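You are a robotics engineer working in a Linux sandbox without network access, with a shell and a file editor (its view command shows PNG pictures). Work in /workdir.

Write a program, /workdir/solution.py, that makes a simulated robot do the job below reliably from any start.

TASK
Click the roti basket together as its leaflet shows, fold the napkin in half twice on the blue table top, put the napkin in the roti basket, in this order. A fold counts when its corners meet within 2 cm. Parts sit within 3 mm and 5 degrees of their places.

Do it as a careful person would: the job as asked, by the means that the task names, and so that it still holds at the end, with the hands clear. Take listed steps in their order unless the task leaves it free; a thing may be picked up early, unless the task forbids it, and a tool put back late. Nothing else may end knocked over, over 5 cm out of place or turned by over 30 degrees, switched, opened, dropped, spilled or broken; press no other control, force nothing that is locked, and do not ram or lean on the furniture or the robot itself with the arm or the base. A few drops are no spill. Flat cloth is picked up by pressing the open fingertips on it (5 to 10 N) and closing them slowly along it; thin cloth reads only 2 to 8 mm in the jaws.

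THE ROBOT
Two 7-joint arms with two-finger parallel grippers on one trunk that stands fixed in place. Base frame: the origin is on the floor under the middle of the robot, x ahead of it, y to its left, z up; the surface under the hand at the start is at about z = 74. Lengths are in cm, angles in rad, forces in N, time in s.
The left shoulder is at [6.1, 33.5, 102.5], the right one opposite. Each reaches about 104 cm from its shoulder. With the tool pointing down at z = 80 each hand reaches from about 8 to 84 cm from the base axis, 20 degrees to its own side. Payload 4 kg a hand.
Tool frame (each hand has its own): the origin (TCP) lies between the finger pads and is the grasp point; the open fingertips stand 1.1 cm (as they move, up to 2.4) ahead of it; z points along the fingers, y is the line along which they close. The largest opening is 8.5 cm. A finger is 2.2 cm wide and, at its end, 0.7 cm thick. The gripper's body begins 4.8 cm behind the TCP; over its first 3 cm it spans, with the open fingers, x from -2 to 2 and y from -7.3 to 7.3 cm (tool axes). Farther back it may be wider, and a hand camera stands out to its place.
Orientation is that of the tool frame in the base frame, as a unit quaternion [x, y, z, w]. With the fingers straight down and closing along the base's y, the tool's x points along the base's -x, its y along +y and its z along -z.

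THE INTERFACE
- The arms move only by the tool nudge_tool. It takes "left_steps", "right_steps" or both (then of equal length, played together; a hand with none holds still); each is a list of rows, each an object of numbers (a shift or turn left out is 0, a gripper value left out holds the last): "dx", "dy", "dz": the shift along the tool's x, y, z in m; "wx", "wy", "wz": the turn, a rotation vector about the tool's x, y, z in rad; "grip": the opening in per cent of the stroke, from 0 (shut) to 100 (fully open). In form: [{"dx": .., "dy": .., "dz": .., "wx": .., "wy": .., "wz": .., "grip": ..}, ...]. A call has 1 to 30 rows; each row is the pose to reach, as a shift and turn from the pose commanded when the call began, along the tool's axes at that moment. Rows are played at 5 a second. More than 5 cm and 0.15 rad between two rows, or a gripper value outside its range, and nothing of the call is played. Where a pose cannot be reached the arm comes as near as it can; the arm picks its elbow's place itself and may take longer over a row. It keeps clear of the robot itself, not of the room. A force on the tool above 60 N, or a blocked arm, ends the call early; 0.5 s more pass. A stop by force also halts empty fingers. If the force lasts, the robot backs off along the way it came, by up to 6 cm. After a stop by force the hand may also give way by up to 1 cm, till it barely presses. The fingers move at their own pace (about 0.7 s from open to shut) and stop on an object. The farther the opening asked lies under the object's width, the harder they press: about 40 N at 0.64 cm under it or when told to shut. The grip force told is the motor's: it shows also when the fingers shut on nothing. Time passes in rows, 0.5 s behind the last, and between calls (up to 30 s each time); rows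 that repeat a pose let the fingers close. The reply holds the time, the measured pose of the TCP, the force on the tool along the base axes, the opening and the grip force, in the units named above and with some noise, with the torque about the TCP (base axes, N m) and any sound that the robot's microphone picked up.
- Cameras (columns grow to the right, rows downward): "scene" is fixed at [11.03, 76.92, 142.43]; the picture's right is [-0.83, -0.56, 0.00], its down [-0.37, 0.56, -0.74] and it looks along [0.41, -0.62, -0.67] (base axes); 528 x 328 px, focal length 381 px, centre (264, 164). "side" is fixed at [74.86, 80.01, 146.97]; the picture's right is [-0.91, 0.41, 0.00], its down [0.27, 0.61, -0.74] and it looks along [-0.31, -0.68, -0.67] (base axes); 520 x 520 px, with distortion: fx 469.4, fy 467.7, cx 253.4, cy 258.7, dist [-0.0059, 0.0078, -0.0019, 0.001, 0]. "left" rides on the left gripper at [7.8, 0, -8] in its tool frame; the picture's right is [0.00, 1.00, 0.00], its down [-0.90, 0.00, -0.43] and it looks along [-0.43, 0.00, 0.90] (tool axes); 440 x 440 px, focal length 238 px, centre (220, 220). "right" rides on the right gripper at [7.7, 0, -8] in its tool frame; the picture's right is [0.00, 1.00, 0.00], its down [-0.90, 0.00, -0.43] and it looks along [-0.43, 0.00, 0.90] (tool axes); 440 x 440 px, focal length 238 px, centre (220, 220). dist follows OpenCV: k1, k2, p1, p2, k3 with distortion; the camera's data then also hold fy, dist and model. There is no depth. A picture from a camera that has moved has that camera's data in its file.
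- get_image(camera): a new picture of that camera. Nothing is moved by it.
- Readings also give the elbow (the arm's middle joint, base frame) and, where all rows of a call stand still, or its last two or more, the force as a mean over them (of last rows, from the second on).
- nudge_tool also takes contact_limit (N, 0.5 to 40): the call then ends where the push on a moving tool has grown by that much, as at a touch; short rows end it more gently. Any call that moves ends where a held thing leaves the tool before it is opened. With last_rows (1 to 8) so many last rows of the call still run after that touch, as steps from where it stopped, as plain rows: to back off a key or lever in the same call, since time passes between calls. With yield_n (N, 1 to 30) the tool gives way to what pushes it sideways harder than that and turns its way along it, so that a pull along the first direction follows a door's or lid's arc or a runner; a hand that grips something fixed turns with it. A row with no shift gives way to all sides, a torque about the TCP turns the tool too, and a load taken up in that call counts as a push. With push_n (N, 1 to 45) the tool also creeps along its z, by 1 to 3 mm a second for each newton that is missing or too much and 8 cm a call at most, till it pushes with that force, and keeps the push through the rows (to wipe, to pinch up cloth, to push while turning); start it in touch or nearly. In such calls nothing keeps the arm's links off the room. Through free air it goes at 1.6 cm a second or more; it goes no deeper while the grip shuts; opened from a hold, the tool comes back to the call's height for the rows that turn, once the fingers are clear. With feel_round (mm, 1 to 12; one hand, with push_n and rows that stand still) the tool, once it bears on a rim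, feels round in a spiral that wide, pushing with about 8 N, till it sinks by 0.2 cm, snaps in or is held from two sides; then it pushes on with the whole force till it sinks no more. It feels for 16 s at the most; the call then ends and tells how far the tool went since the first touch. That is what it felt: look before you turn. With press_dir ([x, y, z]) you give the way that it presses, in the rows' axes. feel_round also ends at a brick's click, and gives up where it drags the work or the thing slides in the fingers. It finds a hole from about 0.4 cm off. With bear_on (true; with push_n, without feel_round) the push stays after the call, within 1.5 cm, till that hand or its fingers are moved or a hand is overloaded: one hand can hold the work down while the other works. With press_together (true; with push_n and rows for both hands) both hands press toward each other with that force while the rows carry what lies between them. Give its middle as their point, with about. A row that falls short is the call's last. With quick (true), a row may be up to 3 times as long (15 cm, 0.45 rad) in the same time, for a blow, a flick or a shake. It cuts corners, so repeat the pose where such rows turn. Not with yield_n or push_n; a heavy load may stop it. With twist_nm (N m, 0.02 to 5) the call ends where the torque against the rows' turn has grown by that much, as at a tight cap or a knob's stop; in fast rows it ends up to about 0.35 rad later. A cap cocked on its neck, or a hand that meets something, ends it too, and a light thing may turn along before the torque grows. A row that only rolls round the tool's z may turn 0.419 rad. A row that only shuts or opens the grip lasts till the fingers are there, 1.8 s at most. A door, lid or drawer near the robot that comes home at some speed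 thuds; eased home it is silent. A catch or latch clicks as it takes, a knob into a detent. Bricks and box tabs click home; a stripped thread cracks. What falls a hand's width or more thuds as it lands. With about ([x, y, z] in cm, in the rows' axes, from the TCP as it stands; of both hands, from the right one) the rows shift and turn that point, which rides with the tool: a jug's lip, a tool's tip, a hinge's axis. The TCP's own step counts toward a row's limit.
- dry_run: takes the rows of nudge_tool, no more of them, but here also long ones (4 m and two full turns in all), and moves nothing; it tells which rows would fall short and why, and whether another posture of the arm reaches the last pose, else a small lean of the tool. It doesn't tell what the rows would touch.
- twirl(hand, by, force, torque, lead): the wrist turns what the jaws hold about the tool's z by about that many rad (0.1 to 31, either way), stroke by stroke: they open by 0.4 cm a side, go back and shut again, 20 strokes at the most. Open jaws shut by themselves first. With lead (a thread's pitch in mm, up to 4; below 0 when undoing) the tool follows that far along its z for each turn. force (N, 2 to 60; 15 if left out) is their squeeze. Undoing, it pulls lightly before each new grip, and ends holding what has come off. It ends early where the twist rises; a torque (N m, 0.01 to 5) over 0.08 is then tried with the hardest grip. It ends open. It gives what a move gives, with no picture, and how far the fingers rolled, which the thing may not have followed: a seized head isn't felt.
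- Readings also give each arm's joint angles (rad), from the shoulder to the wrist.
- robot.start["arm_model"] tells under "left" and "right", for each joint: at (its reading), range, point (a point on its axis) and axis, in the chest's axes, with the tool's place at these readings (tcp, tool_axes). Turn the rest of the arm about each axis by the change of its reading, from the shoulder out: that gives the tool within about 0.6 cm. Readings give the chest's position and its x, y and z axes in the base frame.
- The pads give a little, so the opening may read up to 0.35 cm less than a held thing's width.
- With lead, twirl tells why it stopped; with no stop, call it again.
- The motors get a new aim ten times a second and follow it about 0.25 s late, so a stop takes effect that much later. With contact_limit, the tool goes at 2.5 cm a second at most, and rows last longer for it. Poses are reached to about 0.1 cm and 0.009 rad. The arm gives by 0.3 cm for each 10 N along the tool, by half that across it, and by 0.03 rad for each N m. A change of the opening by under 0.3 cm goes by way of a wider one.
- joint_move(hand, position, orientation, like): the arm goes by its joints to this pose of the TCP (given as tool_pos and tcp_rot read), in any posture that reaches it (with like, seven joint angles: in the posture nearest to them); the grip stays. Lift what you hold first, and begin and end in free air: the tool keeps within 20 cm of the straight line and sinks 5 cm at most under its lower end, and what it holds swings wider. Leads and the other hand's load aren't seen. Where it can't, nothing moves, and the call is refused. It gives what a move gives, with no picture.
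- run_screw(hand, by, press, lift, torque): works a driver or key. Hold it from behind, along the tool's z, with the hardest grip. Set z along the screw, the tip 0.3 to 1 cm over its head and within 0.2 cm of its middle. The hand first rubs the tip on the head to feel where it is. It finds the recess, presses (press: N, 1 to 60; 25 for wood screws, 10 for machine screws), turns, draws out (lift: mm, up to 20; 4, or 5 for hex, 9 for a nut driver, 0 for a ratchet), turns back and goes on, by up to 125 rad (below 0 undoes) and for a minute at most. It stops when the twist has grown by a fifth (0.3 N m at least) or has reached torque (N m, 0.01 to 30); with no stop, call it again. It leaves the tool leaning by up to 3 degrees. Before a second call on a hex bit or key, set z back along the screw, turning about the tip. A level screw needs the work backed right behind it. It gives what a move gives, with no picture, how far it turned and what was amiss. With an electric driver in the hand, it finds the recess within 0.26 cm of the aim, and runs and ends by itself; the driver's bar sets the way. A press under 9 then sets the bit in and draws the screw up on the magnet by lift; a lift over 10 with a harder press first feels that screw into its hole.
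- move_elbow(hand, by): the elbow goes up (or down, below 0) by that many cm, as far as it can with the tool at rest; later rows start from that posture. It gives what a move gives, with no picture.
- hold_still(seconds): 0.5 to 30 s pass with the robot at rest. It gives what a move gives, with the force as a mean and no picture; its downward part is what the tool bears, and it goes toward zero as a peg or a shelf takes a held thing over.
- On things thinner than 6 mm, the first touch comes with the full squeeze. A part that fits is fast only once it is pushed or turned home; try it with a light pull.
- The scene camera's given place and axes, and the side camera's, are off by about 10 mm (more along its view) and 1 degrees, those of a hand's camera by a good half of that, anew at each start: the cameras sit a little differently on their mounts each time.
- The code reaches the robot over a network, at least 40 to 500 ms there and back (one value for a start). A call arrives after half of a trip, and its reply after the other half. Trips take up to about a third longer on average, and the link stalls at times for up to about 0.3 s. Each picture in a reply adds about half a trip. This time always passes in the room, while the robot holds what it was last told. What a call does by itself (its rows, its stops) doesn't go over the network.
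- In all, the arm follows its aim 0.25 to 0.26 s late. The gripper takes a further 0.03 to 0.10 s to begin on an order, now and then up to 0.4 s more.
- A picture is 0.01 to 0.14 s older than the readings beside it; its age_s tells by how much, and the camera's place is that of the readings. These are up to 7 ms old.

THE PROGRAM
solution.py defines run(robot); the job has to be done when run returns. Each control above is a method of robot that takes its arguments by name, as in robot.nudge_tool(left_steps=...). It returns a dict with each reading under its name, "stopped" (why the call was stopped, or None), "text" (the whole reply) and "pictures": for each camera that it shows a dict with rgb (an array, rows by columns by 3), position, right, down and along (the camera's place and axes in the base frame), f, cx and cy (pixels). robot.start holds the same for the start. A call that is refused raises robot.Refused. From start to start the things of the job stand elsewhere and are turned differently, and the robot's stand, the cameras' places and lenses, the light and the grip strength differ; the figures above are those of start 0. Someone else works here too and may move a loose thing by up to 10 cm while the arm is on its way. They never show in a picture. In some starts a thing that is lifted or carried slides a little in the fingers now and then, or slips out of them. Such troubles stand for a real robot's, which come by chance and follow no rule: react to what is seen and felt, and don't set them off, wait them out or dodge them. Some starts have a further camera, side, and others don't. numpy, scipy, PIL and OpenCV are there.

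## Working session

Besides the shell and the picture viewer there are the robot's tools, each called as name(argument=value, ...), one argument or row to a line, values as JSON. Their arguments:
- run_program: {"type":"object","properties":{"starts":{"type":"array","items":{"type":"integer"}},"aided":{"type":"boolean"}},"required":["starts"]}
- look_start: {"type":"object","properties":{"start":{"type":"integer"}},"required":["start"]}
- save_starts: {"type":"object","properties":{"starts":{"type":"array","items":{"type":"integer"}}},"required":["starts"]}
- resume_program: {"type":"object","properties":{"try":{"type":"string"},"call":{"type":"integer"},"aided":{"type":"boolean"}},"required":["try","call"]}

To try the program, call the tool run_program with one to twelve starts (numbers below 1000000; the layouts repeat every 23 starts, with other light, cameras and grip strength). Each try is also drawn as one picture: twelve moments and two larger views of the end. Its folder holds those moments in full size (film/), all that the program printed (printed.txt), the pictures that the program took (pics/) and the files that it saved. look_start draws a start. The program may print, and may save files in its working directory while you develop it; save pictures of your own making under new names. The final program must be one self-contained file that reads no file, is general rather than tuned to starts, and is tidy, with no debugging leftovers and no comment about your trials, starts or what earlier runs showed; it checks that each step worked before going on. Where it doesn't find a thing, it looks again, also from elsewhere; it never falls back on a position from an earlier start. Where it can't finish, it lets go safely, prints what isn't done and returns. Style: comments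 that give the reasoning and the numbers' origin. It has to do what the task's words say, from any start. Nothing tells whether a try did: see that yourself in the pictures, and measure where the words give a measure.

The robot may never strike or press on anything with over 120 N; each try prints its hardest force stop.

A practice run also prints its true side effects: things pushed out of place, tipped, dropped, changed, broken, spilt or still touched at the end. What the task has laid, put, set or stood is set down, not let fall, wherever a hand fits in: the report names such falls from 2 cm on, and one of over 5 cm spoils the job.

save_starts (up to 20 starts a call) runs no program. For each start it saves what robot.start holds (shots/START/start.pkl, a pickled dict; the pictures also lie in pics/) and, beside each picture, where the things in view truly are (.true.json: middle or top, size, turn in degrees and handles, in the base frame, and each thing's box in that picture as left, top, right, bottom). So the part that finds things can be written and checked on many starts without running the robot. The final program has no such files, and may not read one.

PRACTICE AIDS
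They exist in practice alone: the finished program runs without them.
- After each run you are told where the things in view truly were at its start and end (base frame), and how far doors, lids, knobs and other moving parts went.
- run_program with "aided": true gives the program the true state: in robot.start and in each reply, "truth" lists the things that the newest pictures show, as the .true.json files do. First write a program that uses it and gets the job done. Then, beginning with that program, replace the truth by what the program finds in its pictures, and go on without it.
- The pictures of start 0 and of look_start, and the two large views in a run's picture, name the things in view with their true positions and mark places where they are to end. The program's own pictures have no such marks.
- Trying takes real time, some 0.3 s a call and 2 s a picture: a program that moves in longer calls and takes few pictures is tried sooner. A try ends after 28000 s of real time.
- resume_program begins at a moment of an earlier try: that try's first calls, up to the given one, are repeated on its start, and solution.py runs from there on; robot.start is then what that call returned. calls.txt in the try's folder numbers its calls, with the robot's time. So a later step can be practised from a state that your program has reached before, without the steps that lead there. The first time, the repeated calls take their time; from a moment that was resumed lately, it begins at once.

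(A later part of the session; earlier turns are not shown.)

```bash
cd /workdir; cat build.sh; wc -l p?_*.py; cat p5_cloth.py
```

```text
#!/bin/sh
# build.sh [dev main]: without arguments the final program
cd /workdir
if [ -n "$1" ]; then cat p1_*.py p2_*.py p3_*.py p4_*.py $(ls p5_*.py 2>/dev/null) p6_*.py dev2.py $1 > solution.py
else cat p[1-6]_*.py | grep -v '#DEV' > solution.py; fi
python -c "compile(open('solution.py').read(),'s','exec')" && wc -l solution.py
   324 p1_motion.py
   502 p2_vision.py
   295 p3_scene.py
   593 p4_basket.py
   335 p5_cloth.py
    47 p6_main.py
  2096 total


# --------------------------------------------------------------------- cloth

# The napkin is folded square to the robot: first toward it, then to its left.
NEAR, LEFT = heading(180), heading(90)
DIAGONAL = unit(LEFT - NEAR)    # from the folded napkin's closed corner inward
SCOOP_LEAN = 10
INSET = 3.7     # how far inside the edges the hands pinch; nearer, the edge curls
BITE = 4.1      # cloth between the fingertips; under 3.8 cm it may not buckle


def polyline(knots, steps):
    """Points along straight lines through the knots, the first left out, with
    no number changing by more than its step."""
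    knots = np.array(knots, float)
    return np.vstack([np.linspace(a, b, 2 + int(max(abs(b - a) / steps)))[1:]
                      for a, b in zip(knots, knots[1:])])


def cloth_points(view, middle, half, z):
    """The piece of cloth in the square about `middle`, as points on level z."""
    points = lattice(at_height(middle, z), half, 0.1)
    seen = view.sample(view.colour["tan"] + view.colour["pale"], points) > 0.5
    seen = cv2.morphologyEx(seen.astype(np.uint8), cv2.MORPH_OPEN, np.ones((3, 3)))
    # A plain pale thing next to the cloth has no orange checks near it.
    checks = (view.sample(view.colour["tan"], points) > 0.5).astype(np.uint8)
    near_checks = cv2.dilate(cv2.erode(checks, np.ones((3, 3))), np.ones((41, 41)))
    points = points[largest_patch(seen & near_checks > 0)]
    if len(points) < 8000:
        raise Mishap("the napkin is not where it was")
    return points


def outermost(points, way):
    return points[np.argmax(points @ way)]


def chord(points, through, way):
    """Where the line through a point along `way` enters and leaves the cloth."""
    offsets = points - through
    strip = offsets[abs(offsets @ np.cross(way, UP)) < 1] @ way
    return through + np.outer(np.percentile(strip, (0.3, 99.7)), way)


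def check_fold(points, size):
    """Where corners miss each other, a layer stands out and the cloth is larger
    than its `size` after a neat fold."""
    sides = np.sort(cv2.minAreaRect(points[:, :2].astype(np.float32))[1])
    print("SIDES", sides)  #DEV
    if abs(sides - size).max() > 2.5:
        raise Trouble("the napkin's corners do not meet")


def both_ends(middle, yaw, reaches):
    """The hands on a line with this heading, their cameras outward."""
    return {hand: tips_at(middle + reach * heading(yaw + side), down(yaw + side))
            for hand, side, reach in zip(HANDS, (0, 180), reaches)}


class Folding:
    """Folds the napkin and puts it in the basket. Limp cloth slips off when it
    is held by its edges, so it is always held by a crease."""

    def __init__(self, scene):
        self.scene, self.arms = scene, scene.arms

    def together(self, hands, rows, **options):
        self.arms.nudge(**{hand + "_steps": rows for hand in hands}, **options)

    def hover(self, tools, width):
        """Brings the open fingertips to just over the cloth."""
        for height, step in ((5, ROW_SHIFT), (0.8, 1.5)):
            goals = {hand: tool.shifted(height * UP) for hand, tool in tools.items()}
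            if not self.arms.move_both(goals, step, grip=width):
                self.arms.fail(" or the ".join(tools))

    def pinch(self, hands, width, force, drift=(0, 0, 0), ease=0.0):
        """Presses on the cloth and closes the fingers slowly along it. The tool
        shifts by `drift`, in its axes, for each cm that they close. From the
        opening `ease` on they stop pressing."""
        arms, here = self.arms, flat(0, 0, 0, 0)

        def closing(start, end):
            widths = np.r_[start, np.linspace(start, end, 2 + int((start - end) / 0.38)), end]
            # The fingers follow their orders about one row late.
            return [arms.row(here, here.shifted((start - was) * np.array(drift)), now)
                    for was, now in zip(widths, widths[1:])]

        self.together(hands, [{}] * 8, push_n=force)
        self.together(hands, closing(width, ease), push_n=force)
        if ease:
            self.together(hands, [arms.row(here, here.backed(0.35), None)])
            self.together(hands, closing(ease, 0))
        # Shut by an order of its own, as cloth that shifts can end the rows early.
        self.together(hands, [{"grip": 0.0}, {}])
        self.check_hold(hands)

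    def check_hold(self, hands):
        """A crease reads 0.15 cm or more in the fingers."""
        if any(self.arms.opening(hand) < 0.1 for hand in hands):
            raise Mishap("the fingers have no hold of the napkin")

    def carry(self, paths):
        if not self.arms.play(paths):
            self.arms.fail(" or the ".join(paths))
        self.check_hold(paths)

    def retried(self, take):
        """A pinch that comes up empty leaves the cloth lying, so it is tried
        again after a new look."""
        arms = self.arms
        for _ in range(3):
            try:
                return take()
            except Mishap as mishap:
                print(f"{mishap}; looking again")
                low = [hand for hand in HANDS if arms.pose(hand).p[2] < TABLE + 5]
                if low:
                    arms.grip(low, BITE)
                    arms.move_both({hand: arms.pose(hand).shifted(6 * UP) for hand in low}, 1.5)
        raise Trouble("the napkin could not be picked up")

    def find_flat(self):
        """A view of the flat napkin, and its pose."""
        scene = self.scene
        middle = scene.loose[NAPKIN][0].p
        view = scene.look_down("right", middle, 36)
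        scene.loose[NAPKIN] = [search(view, NAPKIN, middle, 11)[0][1]]
        return view, scene.loose[NAPKIN][0]

    def slide_nearer(self, square):
        """Draws the flat napkin 5 cm toward the robot under the fingertips."""
        arms, near_half = self.arms, square.p + 9 * NEAR
        for hand in HANDS[::-1]:
            arms.travel(hand, both_ends(near_half + 9 * UP, 90, (9, 9))[hand], BITE)
        self.hover(both_ends(near_half, 90, (9, 9)), BITE)
        self.together(HANDS, [{}] * 8, push_n=4)
        arms.move_both({hand: arms.pose(hand).shifted(5 * NEAR) for hand in HANDS}, 0.5, push_n=4)
        arms.move_both({hand: arms.pose(hand).shifted(6 * UP) for hand in HANDS}, 1.5)
        self.scene.loose[NAPKIN] = [square.shifted(5 * NEAR)]

    def middle_line(self):
        """A view of the flat napkin, its middle, and the places for the left and
        the right hand. Its edges are not straight, so these are measured from
        the edges next to them."""
        scene = self.scene
        view, square = self.find_flat()
        # An edge that rides up on the leaflet is seen in the wrong place.
        others = [shape for shape in scene.loose if shape is not LEAFLET]
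        if scene.clearance(square.point(NAPKIN.box), others) < 0.8:
            self.slide_nearer(square)
            view, square = self.find_flat()
        points = cloth_points(view, square.p, 18, square.p[2])
        yaw = wrap(square.yaw, 90)
        corners = [outermost(points, heading(yaw + way)) for way in (45, 135, 225, 315)]
        sides = np.linalg.norm(corners - np.roll(corners, 1, 0), axis=1)
        if abs(sides - 2 * NAPKIN.half[0]).max() > 2.5:
            raise Trouble("the napkin does not lie flat")
        middle, across = np.mean(corners, 0), heading(yaw + 90)
        ends = chord(points, middle, -across) - np.outer((INSET, -INSET), across)
        return view, middle, *(chord(points, end, heading(yaw)).mean(0) for end in ends)

    def check_unmoved(self, earlier):
        """The checks round the right hand have to lie as in the earlier view."""
        view = self.scene.look("right")
        points = lattice(at_height(view.tool.p, TABLE + NAPKIN.rest), 7, 0.2)
        shown = np.all([each.sample(each.clear, points) > 0.99 for each in (earlier, view)], 0)
        then, now = (each.sample(each.colour["tan"], points)[shown] for each in (earlier, view))
        print("UNMOVED", shown.sum(), np.corrcoef(then, now)[0, 1])  #DEV
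        if not np.corrcoef(then, now)[0, 1] > 0.4:
            raise Mishap("the napkin has been moved")

    def take_middle(self):
        """Pinches both ends of the middle line. Returns its middle, its heading
        and how far the hands are from the middle."""
        view, middle, left, right = self.middle_line()
        across = unit(left - right)
        reaches = np.array([(left - middle) @ across, (middle - right) @ across])
        middle, yaw = right + reaches[1] * across, azimuth(across)
        for hand in HANDS[::-1]:
            self.arms.travel(hand, both_ends(middle + 9 * UP, yaw, reaches)[hand], BITE)
        self.hover(both_ends(middle, yaw, reaches), BITE)
        self.check_unmoved(view)
        # Once the ridge stands, pressing fingers would only crumple it.
        self.pinch(HANDS, BITE, 7, ease=2.3)
        return middle, yaw, reaches

    def fold_once(self, crease):
        """Both hands lift the middle line till the halves hang side by side,
        then draw them down flat, with the crease's middle at `crease`. The
        right hand keeps its hold; returns how far from the middle that is."""
        arms = self.arms
        middle, yaw, reaches = self.retried(self.take_middle)
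        # Half the napkin hangs 13 cm from the fingers; 21 cm lays it out straight.
        hanging = at_height(crease - 21 * NEAR, middle[2] + 17)
        risen = at_height(middle + 0.77 * (hanging - middle), hanging[2])

        def draw(knots, steps):
            """Knots hold the crease's middle, its heading, and the hands' spread."""
            poses = [both_ends(knot[:3], knot[3], reaches + knot[4])
                     for knot in polyline(knots, steps)]
            self.carry({hand: [pose[hand] for pose in poses] for hand in HANDS})

        # The hands spread by 0.1 cm each, which keeps the crease taut with 2 to 4 N.
        draw([(*middle, yaw, -0.1), (*risen, 90, 0.1), (*hanging, 90, 0.1)], (1.2, 1.2, 1.2, 3, 1))
        # A hem that still swings would be tucked under as it meets the table.
        arms.robot.hold_still(seconds=4)
        draw([(*hanging, 90, 0.1), (*crease[:2], middle[2] + 0.6, 90, 0.1)], 0.85)
        tool = arms.pose("left")
        arms.play({"left": [tool] * 3}, grip=2.1)
        arms.go("left", tool.shifted(3 * NEAR + 2.5 * UP), step=0.7)
        arms.go("left", tool.shifted(3 * NEAR + 10 * UP), step=2)
        middle = crease - 7.5 * NEAR
        view = self.scene.look_down("left", middle + 8 * LEFT, 36, alone=False)
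        check_fold(cloth_points(view, middle, 20, TABLE + 0.2), (15.5, 30.5))
        self.scene.park("left")
        return reaches[1]

    def fold_again(self, crease, half):
        """The right hand takes its end of the crease in a half circle to the
        other end, round the far side. The half that it leads rolls over in a
        cone, so both layers stay held."""
        arms, hand = self.arms, "right"

        def on_circle(angle, z):
            # The crease rises from the table by about 1.6 cm with no more length.
            radius = np.sqrt(half ** 2 - max(0, z - 1.6) ** 2)
            return tips_at(crease + radius * heading(angle - 90) + z * UP, down(angle - 90))

        def left_edge():
            """How far the cloth reaches to the left, near its free corners."""
            points = crease + spread(np.arange(7.5, 9.6, 0.1), np.arange(12, 17.5, 0.05), 0.15)
            view = self.scene.look(hand)
            return 12 + 5.5 * (1 - view.sample(view.colour["blue"], points).mean())

        knots = [(0, 0.7), (15, 4), (45, 6), (135, 6), (163, 4)]
        self.carry({hand: [on_circle(*knot) for knot in polyline(knots, (6, 1.5))]})
        lower = left_edge()
        # The inner layer runs ahead of the hand, by 1 to 2 cm. So the hand
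        # goes on only till that layer shows beyond the edge of the lower half.
        for angle in np.arange(175.5, 184, 1):
            end = on_circle(angle, 1.6)
            self.carry({hand: arms.route(hand, [end], 1.2)})
            beyond = left_edge() - lower
            print("EDGE", angle, round(beyond, 2), round(lower, 2))  #DEV
            if beyond > 0.33:
                break

        def beside(near, z):
            return end.shifted(near * NEAR + (z - 1.6) * UP)

        arms.play({hand: [end] * 2}, grip=1.5)
        arms.go(hand, beside(0.5, 3), beside(1, 6), step=0.8)
        # The pinched ridge stands up and holds the top layer back. Shut fingers
        # press it over and draw it a little toward the robot.
        arms.go(hand, beside(-1, 5), grip=0)
        arms.go(hand, beside(-0.5, 2.5), beside(1.3, 1.0), step=0.6)
        arms.nudge(right_steps=[{}] * 8, push_n=3)
        arms.move(hand, arms.pose(hand).shifted(1.2 * NEAR), step=0.21, push_n=2)
        arms.go(hand, arms.pose(hand).shifted(6 * UP), step=1.5)

    def find_folded(self):
        middle = self.scene.loose[NAPKIN][0].p
        return cloth_points(self.scene.look_down("right", middle, 28), middle, 14, TABLE + 0.4)

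    def fold(self, crease):
        self.fold_again(crease, self.fold_once(crease))
        self.scene.loose[NAPKIN] = [flat(*(crease + 7 * (LEFT - NEAR))[:2], 0)]
        check_fold(self.find_folded(), (16, 16))

    def scoop(self):
        """Takes all layers by the closed corner. One finger pins them, while the
        other one, which is lower, comes in along the table from 1 cm outside.
        Returns the place that it lifts them from."""
        inward, lean = DIAGONAL, SCOOP_LEAN
        corner = outermost(self.find_folded(), -inward)
        axes = down(azimuth(inward) - 90, lean, azimuth(inward))
        sine, cosine = np.sin(np.radians(lean)), np.cos(np.radians(lean))
        width, across = (BITE + 1) / cosine, cosine * inward + sine * UP
        tips = at_height(corner - inward, TABLE + 0.7 * sine) + width / 2 * across
        drift = (0, (cosine ** 2 - 0.5) * (across @ axes[:, 1]), 0.1)
        tool = Pose(tips, axes).backed(tip_ahead(width))
        self.arms.travel("right", tool.shifted(7 * UP), width)
        self.hover({"right": tool.shifted(0.4 * UP)}, width)
        self.pinch(["right"], width, 6, drift)
        start = at_height(self.arms.pose("right").point([0, 0, TIP]), TABLE)
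        lifted = tips_at(start - inward + 2.5 * UP, axes)
        self.carry({"right": self.arms.route("right", [lifted], 1.2)})
        return start

    def put_in(self):
        """Draws the napkin by its closed corner over the rim. The layers would
        fan out if it hung free or went round a bend, so it trails straight
        behind the hand. It comes in askew to fit in the basket, with the side
        of the first crease ahead, on which the rim can't catch a layer."""
        arms, scene, hand = self.arms, self.scene, "right"
        scene.locate_basket(scene.look_down(hand, scene.basket.p, 30))
        start = self.retried(self.scoop)
        trail = 58 + wrap(scene.basket.yaw, 180)
        # How far before the basket's middle, how high, and the fingers' lean.
        # 11 cm up, the cloth clears the trim and its end still drags. Fingers
        # that point ahead bend it less, so that the layers creep less.
        profile = np.array([(-7.2, 3.7, -15), (-3.7, 6.3, -30), (0, 8.6, -50), (4, 11, -50)])

        def tool(point, z, lean, trail=trail):
            return tips_at(at_height(point, TABLE + z), down(trail - 90, lean, trail))

        def before(cm):
            return scene.basket.p + cm * heading(trail) + 0.5 * heading(trail + 90)

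        def on_way(cm):
            return tool(before(cm), *(np.interp(cm, profile[:, 0], each) for each in profile.T[1:]))

        halfway = tool((start + before(18)) / 2, 8, -20, (azimuth(DIAGONAL) + 2 * trail) / 3)
        self.carry({hand: arms.route(hand, [halfway, on_way(18)], 1.2)})
        # It goes over the rim in short moves, after each of which it comes to rest.
        for cm in (14, 10, 8, 6, 4, 2, 0, -2, -3.7, -7.2):
            self.carry({hand: arms.route(hand, [on_way(cm)] * 2, 0.7)})
        arms.play({hand: [on_way(cm)] * 2}, grip=2.5)
        arms.go(hand, on_way(cm).backed(3), tool(before(-3), 16, 0), step=1)
        self.check_inside()

    def check_inside(self):
        """The napkin's orange checks, some 50 cm2, have to show inside the rim
        and nowhere round it."""
        scene = self.scene
        view = scene.look_down("right", scene.basket.p, 30)
        points = lattice(at_height(scene.basket.p, TABLE + 2), 20, 0.2)
        checks = (view.sample(view.colour["tan"], points) > 0.5).astype(np.uint8)
        area = 0.04 * cv2.morphologyEx(checks, cv2.MORPH_OPEN, np.ones((3, 3)))
        off = abs(scene.basket.local(points)[..., :2]).max(-1)
        print("INSIDE", area[off < 10].sum(), area[(12 < off) & (off < 18)].sum())  #DEV
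        if area[off < 10].sum() < 20 or area[(12 < off) & (off < 18)].sum() > 3:
            raise Trouble("the napkin does not lie inside the basket")
```

```bash
cd /workdir; cat p6_main.py; cat lab.py; cat l14.py; cat qq.txt; tail -20 qq.log
```

```text
# ----------------------------------------------------------------------- job

BASKET_YAW = 40


def places(scene):
    """Where the middle of the napkin's first crease is to lie: near the table's
    edge and clear of the holder. And the basket's place: beside the flat
    napkin, in line with the way that the folded one is drawn."""
    napkin = scene.loose[NAPKIN][0]
    x = max(39, scene.near_edge + 6.5)
    y = min(8 - 0.8 * (x - 39), scene.loose[HOLDER][0].p[1] - 19)
    basket_y = min(y - 34, napkin.point(NAPKIN.box)[:, 1].min() - 16)
    return np.array([x, y, TABLE]), flat(x + 0.34 * (y - basket_y), basket_y, BASKET_YAW)


def withdraw(scene):
    """Sets down whatever the hands hold, and takes them clear."""
    arms = scene.arms
    for hand in HANDS:
        try:
            arms.put_down(hand)
            if scene.right_end is not None:
                scene.park(hand)
        except (Trouble, arms.robot.Refused) as trouble:
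            print(trouble)


def run(robot):
    scene = Scene(Arms(robot))
    assembly, folding = Assembly(scene), Folding(scene)
    steps = [("finding the things", scene.first_look),
             ("the grids", lambda: assembly.install(GRIDS)),
             ("the trims", lambda: assembly.install(TRIMS)),
             ("setting the basket ready", lambda: assembly.move_basket(places(scene)[1])),
             ("the handles", lambda: assembly.install(HANDLES)),
             ("folding the napkin", lambda: folding.fold(places(scene)[0])),
             ("putting the napkin in the basket", folding.put_in)]
    try:
        while steps:
            steps[0][1]()
            steps.pop(0)
    except Exception as trouble:    # whatever it is, the hands have to let go safely
        print(f"Stopped: {trouble}. Not done: {', '.join(name for name, _ in steps)}.")
    withdraw(scene)
LAY=[0,2,4,5,7,8,11,12,14,15,16,19]
def truth_nap(s):
    r=s.arms.robot.get_image(camera='scene'); t=[t for t in r['truth'] if t['name']=='napkin']
    if not t: r=s.arms.robot.get_image(camera='right'); t=[t for t in r['truth'] if t['name']=='napkin']
    D.pic=r; return t[0]
def state(s,tag,pic=False):
    t=truth_nap(s); c=np.array(t['own_corners']); K=np.array(t['corners']); r=unit((c.mean(0)-K.mean(0))*[1,1,0]); tg=np.cross(UP,r); e=(c[1:]-c[0])
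    if pic: D.n+=1; cv2.imwrite(f"{D.n:03d}_{tag}.png",list(D.pic['pictures'].values())[0]['rgb'][...,::-1])
    d=max(np.linalg.norm(a-b) for a in c for b in c)
    print(f"ST {tag:6s} max {d:.1f} t",(e@tg).round(1),'r',(e@r).round(1),'z',(c[:,2]-74).round(1),'top',t.get('top_z'),'op',s.arms.opening('right'),'dir',round(azimuth(r)),'mid',K.mean(0)[:2].round(1)); return c,K
def lab_fold(robot):
    start_log(); scene=Scene(Arms(robot)); F=Folding(scene); a=scene.arms
    for hand,y in zip(HANDS,(28,-28)): a.unwind(hand,Pose([40,y,112],down(0,25)))
    scene.near_edge,scene.right_end=table_bounds([scene.look(h) for h in HANDS]); scene.survey({NAPKIN:1}); scene.calibrate('right')
    m=scene.loose[NAPKIN][0].p; crease=np.array([max(m[0]-14,scene.near_edge+6),max(m[1],-4),74.])
    F.fold(crease); return scene,F,a,crease
def resume(robot):
    import glob,fcntl
    start_log()
    with open(f'/workdir/q{D.start}.txt','r+') as f:
        fcntl.flock(f,fcntl.LOCK_EX); L=f.read().splitlines(); f.seek(0); f.truncate(); f.write(''.join(l+'\n' for l in L[1:]))
    V=eval(L[0]); print('VAR',V)
    recs=[pickle.load(open(f,'rb')) for f in sorted(glob.glob(f"/workdir/runs/{V['run']:03d}_start{D.start}/*.pkl"))]
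    st=pickle.load(open(f'/workdir/shots/{D.start%23}/start.pkl','rb')); r=robot.nudge_tool(right_steps=[{}])
    class R: pass
    p=R(); p.start=st; a=Arms(p); a.robot=robot; a.reply=r; a.aim={h:a.pose(h) for h in HANDS}
    d=[x for x in recs if x['last']['t']>=r['t']-2][0]; s=Scene(a); SH={x.name:x for x in s.loose}; s.near_edge,s.right_end=d['bounds']
    for n,v in d['loose'].items(): s.loose[SH[n]]=[Pose(*x) for x in v]
    s.seated=[(SH[n],Pose(*x)) for n,x in d['seated']]
    for x in recs: s.mount[x['cam']]=Pose(*x['mount'])
    return s,Folding(s),a,V
def run(robot):
    import fcntl,glob
    start_log()
    with open('/workdir/qq.txt','r+') as f:
        fcntl.flock(f,fcntl.LOCK_EX); L=f.read().splitlines(); f.seek(0); f.truncate(); f.write(''.join(l+'\n' for l in L[1:]))
    sys.stdout=open('/workdir/qq.log','a',buffering=1); print('VAR',L[0]); here=flat(0,0,0,0)
    run_no,code=L[0].split(':',1)
    recs=[pickle.load(open(f,'rb')) for f in sorted(glob.glob(f"/workdir/runs/{run_no}_start{D.start}/*.pkl"))]
    st=pickle.load(open(f'/workdir/shots/{D.start%23}/start.pkl','rb')); r=robot.nudge_tool(right_steps=[{}])
    class R: pass
    p=R(); p.start=st; a=Arms(p); a.robot=robot; a.reply=r; a.aim={h:a.pose(h) for h in HANDS}
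    d=[x for x in recs if x['last']['t']<=r['t']][-1]; s=Scene(a); SH={x.name:x for x in s.loose}; s.near_edge,s.right_end=d['bounds']; a.wall=s.right_end
    for n,v in d['loose'].items(): s.loose[SH[n]]=[Pose(*x) for x in v]
    s.seated=[(SH[n],Pose(*x)) for n,x in d['seated']]
    for x in recs: s.mount[x['cam']]=Pose(*x['mount'])
    F=Folding(s)
    def T(tag='t'):
        for h in HANDS: s.look(h,tag)
        t=[t for t in D.truth if t['name']=='napkin'][0]; c=np.array(t['own_corners']); print(' ',tag,'x',c[:,0],'L %.1f R %.1f'%(np.linalg.norm(c[0]-c[3]),np.linalg.norm(c[1]-c[2])),'top',t.get('top_z'),[a.opening(h) for h in HANDS],a.reply['t'])
    def closing(x,y): return [a.row(here,here,w) for w in np.r_[np.linspace(x,y,2+int(abs(x-y)/0.38))[1:],y]]
    def unpinch(w=5.5,f=5):
        F.together(HANDS,[a.row(here,here,0.9)]); F.together(HANDS,[{}]*6,push_n=f); F.together(HANDS,closing(0.9,w),push_n=f)
        a.move_both({h:a.pose(h).shifted(2*UP) for h in HANDS},1.5)
    def crease():
        if s.loose[HOLDER]: return places(s)[0]
        m=s.loose[NAPKIN][0].p; return np.array([max(m[0]-14,s.near_edge+6),max(m[1],-4),74.])
    def go_on():
        l,r=[at_height(a.pose(h).p,74.1) for h in HANDS]
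        F.take_middle=lambda:((l+r)/2,azimuth(l-r),np.full(2,np.linalg.norm(l-r)/2)); F.fold(crease()); state(F,'flat')
    exec(code.strip().replace('\\n','\n'),{**globals(),**locals()})
VAR 058: T('post'); go_on()
  post x [41.2 43.3 70.2 66. ] L 24.8 R 27.0 top 75.5 [0.17, 0.16] 112.9
NAP carry 118.0 [[61.7, 12.7, 79.0], [61.7, -17.5, 77.4], [62.6, -18.9, 77.4], [62.5, 10.2, 76.4]] top 92.4 d [ 3.69  1.66 30.24 29.12 31.65 27.73] op [0.17, 0.16]
NAP carry 129.2 [[52.4, 13.0, 74.1], [55.1, -17.1, 74.1], [55.3, -19.3, 74.1], [55.6, 10.8, 74.1]] top 76.2 d [ 3.88  2.21 30.22 30.1  32.43 27.9 ] op [0.09, 0.16]
VAR 055: T('post'); unpinch(); T('un'); F.fold(crease()); state(F,'flat')
  post x [52.5 53.6 79.1 79.2] L 26.7 R 25.5 top 75.5 [0.14, 0.13] 543.4
  un x [50.6 52.  79.7 80.6] L 30.0 R 27.7 top 75.6 [5.42, 5.53] 552.1
```

```bash
cd /workdir; ls runs/069_start627 | head -50; ls runs/058_start8 | head -30; cat mont.py; cat vu.py; cat dev2.py
```

```text
001_post_l.pkl
001_post_l.png
002_post_r.pkl
002_post_r.png
003_un_l.pkl
003_un_l.png
004_un_r.pkl
004_un_r.png
005_look_down_r.pkl
005_look_down_r.png
calls.txt
film
film.png
log.txt
pics
printed.txt
solution.py
001_run_l.pkl
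001_run_l.png
002_run_r.pkl
002_run_r.png
003_survey_r.pkl
003_survey_r.png
004_calibrate_r.pkl
004_calibrate_r.png
005_calibrate_r.pkl
005_calibrate_r.png
006_calibrate_r.pkl
006_calibrate_r.png
007_calibrate_r.pkl
007_calibrate_r.png
008_calibrate_r.pkl
008_calibrate_r.png
009_calibrate_l.pkl
009_calibrate_l.png
010_calibrate_l.pkl
010_calibrate_l.png
011_calibrate_l.pkl
011_calibrate_l.png
012_calibrate_l.pkl
012_calibrate_l.png
013_calibrate_l.pkl
013_calibrate_l.png
014_look_down_r.pkl
014_look_down_r.png
015_pre0_l.pkl
015_pre0_l.png
import sys, cv2, numpy as np
def montage(files, out, cols, scale=1.0):
    ims=[cv2.imread(f) if isinstance(f,str) else f for f in files]
    ims=[i for i in ims if i is not None]
    if scale!=1: ims=[cv2.resize(i,None,fx=scale,fy=scale,interpolation=cv2.INTER_CUBIC) for i in ims]
    h=max(i.shape[0] for i in ims); w=max(i.shape[1] for i in ims)
    rows=(len(ims)+cols-1)//cols
    M=np.zeros((rows*h,cols*w,3),np.uint8)
    for k,i in enumerate(ims):
        M[k//cols*h:k//cols*h+i.shape[0],k%cols*w:k%cols*w+i.shape[1]]=i
    cv2.imwrite(out,M)
if __name__=='__main__':
    montage(sys.argv[4:],sys.argv[1],int(sys.argv[2]),float(sys.argv[3]))
# offline prelude for pkl files of dev2.py
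import itertools,glob,pickle,sys,time,os
for f in('p1_motion.py','p2_vision.py','p3_scene.py','p4_basket.py','p5_cloth.py'): exec(open(f).read())
np.set_printoptions(precision=2,suppress=True,linewidth=200)
from mont import montage
def load(f): return pickle.load(open(f,'rb'))
SH={s.name:s for s in(BASKET,GRID,TRIM,HANDLE,HOLDER,NAPKIN,LEAFLET)}
NAME={'basket':'roti basket','grid':'steam grid','trim':'rim trim','handle':'basket handle'}
def tpose(t):
    n=t['name']; x,y,z=t['centre']
    dy,dz={'steam grid':(90,-0.05),'rim trim':(0,0.65),'basket handle':(90,2.05),'roti basket':(0,-2.25)}[n]
    return flat(x,y,t['yaw']+dy,z+dz)
def tru(d,name): return [t for t in d['truth'] if t['name']==name and 'centre' in t]
def tool_of(d): h=d['cam']; return Pose(d['last'][h+'_tool_pos'],Rotation.from_quat(d['last'][h+'_tcp_rot']).as_matrix())
def mk(d): return View(d['pic'],Pose(*d['mount']),tool_of(d),d['last'][d['cam']+'_opening'])
def V(r,s,n):
    f=sorted(glob.glob(f'runs/{r:03d}_start{s}/{n:03d}_*.pkl' if isinstance(n,int) else f'runs/{r:03d}_start{s}/*{n}*.pkl'))[0]; d=load(f); return mk(d),d
def nums(P): return np.r_[P.p,np.degrees(Rotation.from_matrix(P.R).as_rotvec())]
def err(P,T): e=T.inverse()@P; return np.r_[e.p,wrap(e.yaw,180)]
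def big(v,z=2): return cv2.resize(v.rgb[...,::-1].astype(np.uint8),None,fx=z,fy=z,interpolation=cv2.INTER_CUBIC)
def overlay(v,z=2,crop=None,im=None):
    im=big(v,z) if im is None else im; px,out,off,w,g,_=v.last
    for p,o,f,ww,gg in zip(px,out,off,w,g):
        q=(p+(f+gg)*o+.5)*z-.5; cv2.circle(im,tuple(int(x) for x in np.round(q)),1,(0,200,0) if ww>.5 and abs(gg)<1 else (255,0,255) if ww>.5 else (0,255,255),-1)
    return im if crop is None else im[crop[1]*z:crop[3]*z,crop[0]*z:crop[2]*z]
class FA:
    pass
def scene_of(d):
    s=Scene(FA()); s.near_edge,s.right_end=d['bounds']
    for n,v in d['loose'].items(): s.loose[SH[n]]=[Pose(*x) for x in v]
    s.seated=[(SH[n],Pose(*x)) for n,x in d['seated']]
    return s
def heldpose(r,s,n):
    for f in sorted(glob.glob(f'runs/{r:03d}_start{s}/*_insert_*.pkl'))[::-1]:
        if int(os.path.basename(f)[:3])<=n and "held" in load(f):
            h=load(f)['held']; return SH[h[0]],Pose(*h[2])


# ---- dev hooks
import os,sys,pickle,traceback,time
np.set_printoptions(precision=2,suppress=True,linewidth=200)
class D: n=0; fits=[]; truth=[]; rec=None; out=sys.stdout; all={}
NAME={'basket':'roti basket','grid':'steam grid','trim':'rim trim','handle':'basket handle'}
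def tpose(t):
    n=t['name']; x,y,z=t['centre']
    dy,dz={'steam grid':(90,-0.05),'rim trim':(0,0.65),'basket handle':(90,2.05),'roti basket':(0,-2.25)}[n]
    return flat(x,y,t['yaw']+dy,z+dz)
def terr(shape,P):
    T=[t for t in D.truth if t['name']==NAME.get(shape.name) and 'centre' in t]
    if not T: return 'no truth'
    t=min(T,key=lambda t:np.linalg.norm(tpose(t).p-P.p)); e=tpose(t).inverse()@P
    return f"err {e.p} {wrap(e.yaw,180):.1f} tilt {np.degrees(np.arccos(min(1,P.R[2,2]))):.1f}/{t['tilt']}"
def nums(P): return np.r_[P.p,np.degrees(Rotation.from_matrix(P.R).as_rotvec())]
def pp(P): return None if P is None else (P.p,P.R)
def save(**k):
    D.rec.update(k); pickle.dump(D.rec,open(D.rec['file'],'wb'))
def hook(cls,name):
    def deco(f):
        old=getattr(cls,name); setattr(cls,name,lambda s,*a,**k:f(old,s,*a,**k))
    return deco
@hook(Scene,'look')
def _(old,s,hand,tag=None):
    time.sleep(0.3); r=s.arms.robot.get_image(camera=hand); p=r['pictures'][hand]; D.n+=1; D.truth=r.get('truth') or []
    f=sys._getframe(2); f=f.f_back if f.f_code.co_name.startswith('<') else f
    tag=f"{D.n:03d}_{tag or f.f_code.co_name}_{hand[0]}"; cv2.imwrite(tag+'.png',p['rgb'][...,::-1])
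    D.rec=dict(file=tag+'.pkl',cam=hand,pic=p,truth=D.truth,mount=pp(s.mount[hand]),last={k:v for k,v in s.arms.reply.items() if k not in('pictures','truth')},
        loose={sh.name:[pp(x) for x in v] for sh,v in s.loose.items() if sh is not LYING},seated=[(sh.name,pp(x)) for sh,x in s.seated],bounds=(s.near_edge,s.right_end)); save()
    for t in D.truth:
        if 'centre' in t and 'tilt' in t and t['name'].startswith(('roti basket l',)): D.all['leaf']=t
    return View(p,s.mount[hand],s.arms.pose(hand),s.arms.opening(hand))
@hook(Arms,'nudge')
def _(old,s,**k):
    old(s,**k); r=s.reply; notes=[l[:140] for l in r['text'].split('\n') if 'reach' in l or 'heard' in l]
    if r['stopped'] or notes:
        h=[h for h in HANDS if h+'_steps' in k][0]
        print('    !',h[0],r['t'],np.array(r[h+'_tool_pos']),'F',r[h+'_wrist_force'],(r['stopped'] or '').replace('the force on the tool changed','')[:90],notes)
_fit=fit
def fit(view,shape,pose,freedom,axes=None,reaches=(8,4,2)):
    P,sup=_fit(view,shape,pose,freedom,axes,reaches); who=sys._getframe(1).f_code.co_name
    if who in('pick','confirm'):
        print(f"   {D.n:03d} {who} {shape.name} sup {sup:.2f} moved {np.linalg.norm(P.p-pose.p):.2f}",terr(shape,P)); save(**{'fit_'+shape.name:(pp(pose),pp(P),sup)})
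    D.fits.append((P,sup))
    if who=='measure_held': D.sups.append(round(float(sup),2))
    return P,sup
@hook(Scene,'refine')
def _(old,s,view,shape,expected,*sighted):
    D.fits=[]; start=(*sighted,None)[0]
    try: return old(s,view,shape,expected,*sighted)
    finally:
        P,sup=max(D.fits,key=lambda f:f[1]); print(f"   {D.n:03d} refine {shape.name} sup {sup:.2f}/{D.fits[0][1]:.2f} moved {np.linalg.norm(P.p-expected.p):.2f}",terr(shape,P)); save(**{'fit_'+shape.name:(pp(start or expected),pp(P),sup)})
@hook(Scene,'sightings')
def _(old,s,view,shape,middle,half,*a):
    f=old(s,view,shape,middle,half,*a)
    if half>12: print(f"   {D.n:03d} sight {shape.name}",[(round(float(a),2),p.p[:2].round(1).tolist(),round(float(p.yaw))) for a,p in f])
    return f
@hook(Scene,'calibrate')
def _(old,s,hand): old(s,hand); print('mount',hand,nums(s.mount[hand]),s.arms.reply['t'])
@hook(Assembly,'choose')
def _(old,s,part,seats):
    pose,p=old(s,part,seats); z=(pose@p.take).R[:,2]
    print(f"== {part.shape.name:6s} {p.hand:5s} t {s.arms.reply['t']:.0f} cost {p.cost:5.2f} at {pose.p[:2].round(1)} {pose.yaw:4.0f} lean x{np.degrees(np.arcsin(z[0])):3.0f} y{np.degrees(np.arcsin(z[1])):3.0f} cam {(pose@p.take).yaw:4.0f}->{(p.goal@p.hold).yaw:4.0f} to {p.goal.p.round(1)} {p.goal.yaw:4.0f} {'' if p.seat else 'STOP'}"); return pose,p
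@hook(Assembly,'choose_lying')
def _(old,s):
    pose,p=old(s); print(f"== lying {p.hand} t {s.arms.reply['t']:.0f} cost {p.cost:.2f} at {pose.p.round(1)} {pose.yaw:.0f} cam {(pose@p.take).yaw:.0f} lean {np.degrees(np.arccos(min(1,-p.take.R[2,2]))):.0f} direct {hands_over(p)}"); return pose,p
_settle=settle
def settle(*a):
    r=_settle(*a); D.settled[id(r[1])]=r[0]; return r
D.settled={}
@hook(Scene,'fallen_in')
def _(old,s,views,shape,middle,half,*a):
    R=old(s,views,shape,middle,half,*a); T=[t for t in D.truth if t['name']==NAME[shape.name] and 'centre' in t]
    print(f"   {D.n:03d} fallen{len(views)} {shape.name} at {middle[:2].round()}",[(round(float(D.settled[id(p)]),2),p.p.round(1).tolist(),round(p.yaw),round(np.degrees(np.arccos(min(1,p.R[2,2]))))) for p in R[:3]],'' if len(views)==1 and R else [(t['centre'],t.get('yaw'),t.get('tilt')) for t in T]); return R
@hook(Assembly,'feel_for')
def _(old,s,part,pose,plan):
    try: return old(s,part,pose,plan)
    finally: print('   felt',(pose@plan.take).local(s.arms.pose(plan.hand).p)); s.scene.look(plan.hand,'felt')
@hook(Assembly,'pick')
def _(old,s,part,pose,plan):
    try: return old(s,part,pose,plan)
    finally: print('   grip',s.arms.opening(plan.hand),s.arms.reply[plan.hand+'_grasp_force'])
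@hook(Assembly,'measure_held')
def _(old,s,view,part,guesses,margin):
    D.sups=[]; h=old(s,view,part,guesses,margin)
    print(f"   {D.n:03d} held",D.sups,'change',nums(guesses[-1].inverse()@h),terr(part.shape,view.camera@h)); save(held=(part.shape.name,pp(guesses[-1]),pp(h))); return h
def seat_err(s,hand,part,tool):
    s.scene.look(hand,'in'); B=[t for t in D.truth if t['name']=='roti basket' and 'centre' in t]; T=[t for t in D.truth if t['name']==NAME[part.shape.name]]
    if B and T:
        t=min(T,key=lambda t:np.linalg.norm(tpose(t).p-tool.p)); e=min(((tpose(B[0])@seat).inverse()@tpose(t) for seat in part.seats),key=lambda e:np.linalg.norm(e.p)); return f"true {e.p} {wrap(e.yaw,180):.0f} tilt {t['tilt']}"
    return ''
@hook(Assembly,'seat')
def _(old,s,hand,part,tool,over,out,attempt):
    a=s.arms; ok=(globals().get('SEAT') or (lambda o,*x:o(*x)))(old,s,hand,part,tool,over,out,attempt); F=a.reply[hand+'_wrist_force']
    print(f"RES {part.shape.name} #{attempt} {'OK' if ok else 'NO'} short {a.pose(hand).p[2]-tool.p[2]:.2f} F {F}",seat_err(s,hand,part,tool)); return ok
def nap(s,tag,cam='scene'):
    r=s.arms.robot.get_image(camera=cam); D.n+=1; cv2.imwrite(f"{D.n:03d}_{tag}.png",r['pictures'][cam]['rgb'][...,::-1])
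    t=[t for t in r.get('truth') or [] if t['name']=='napkin']
    if t:
        c=np.array(t[0]['own_corners']); print('NAP',tag,s.arms.reply['t'],c.tolist(),'top',t[0].get('top_z'),'d',np.array([np.linalg.norm(c[i]-c[j]) for i,j in((0,3),(1,2),(0,1),(2,3),(0,2),(1,3))]),'op',[s.arms.opening(h) for h in HANDS]); return c
@hook(Folding,'middle_line')
def _(old,s):
    v,m,l,r=old(s); c=np.array([t for t in D.truth if t['name']=='napkin'][0]['own_corners']) if D.truth else None
    print('== napkin',m,l,r,'' if c is None else f"err {m-c.mean(0)} {l-(c[0]+c[3])/2} {r-(c[1]+c[2])/2}"); return v,m,l,r
@hook(Folding,'pinch')
def _(old,s,tools,*a,**k):
    try: old(s,tools,*a,**k)
    finally: nap(s,'pinch')
@hook(Folding,'fold_once')
def _(old,s,*a): r=old(s,*a); nap(s,'fold1'); return r
@hook(Folding,'fold_again')
def _(old,s,*a): old(s,*a); nap(s,'fold2')
@hook(Folding,'carry')
def _(old,s,paths):
    try: old(s,paths)
    finally: nap(s,'carry')
def start_log():
    sys.stdout=open('log.txt','w',buffering=1); D.start=int(os.getcwd().split('start')[-1].split('_')[0])
```

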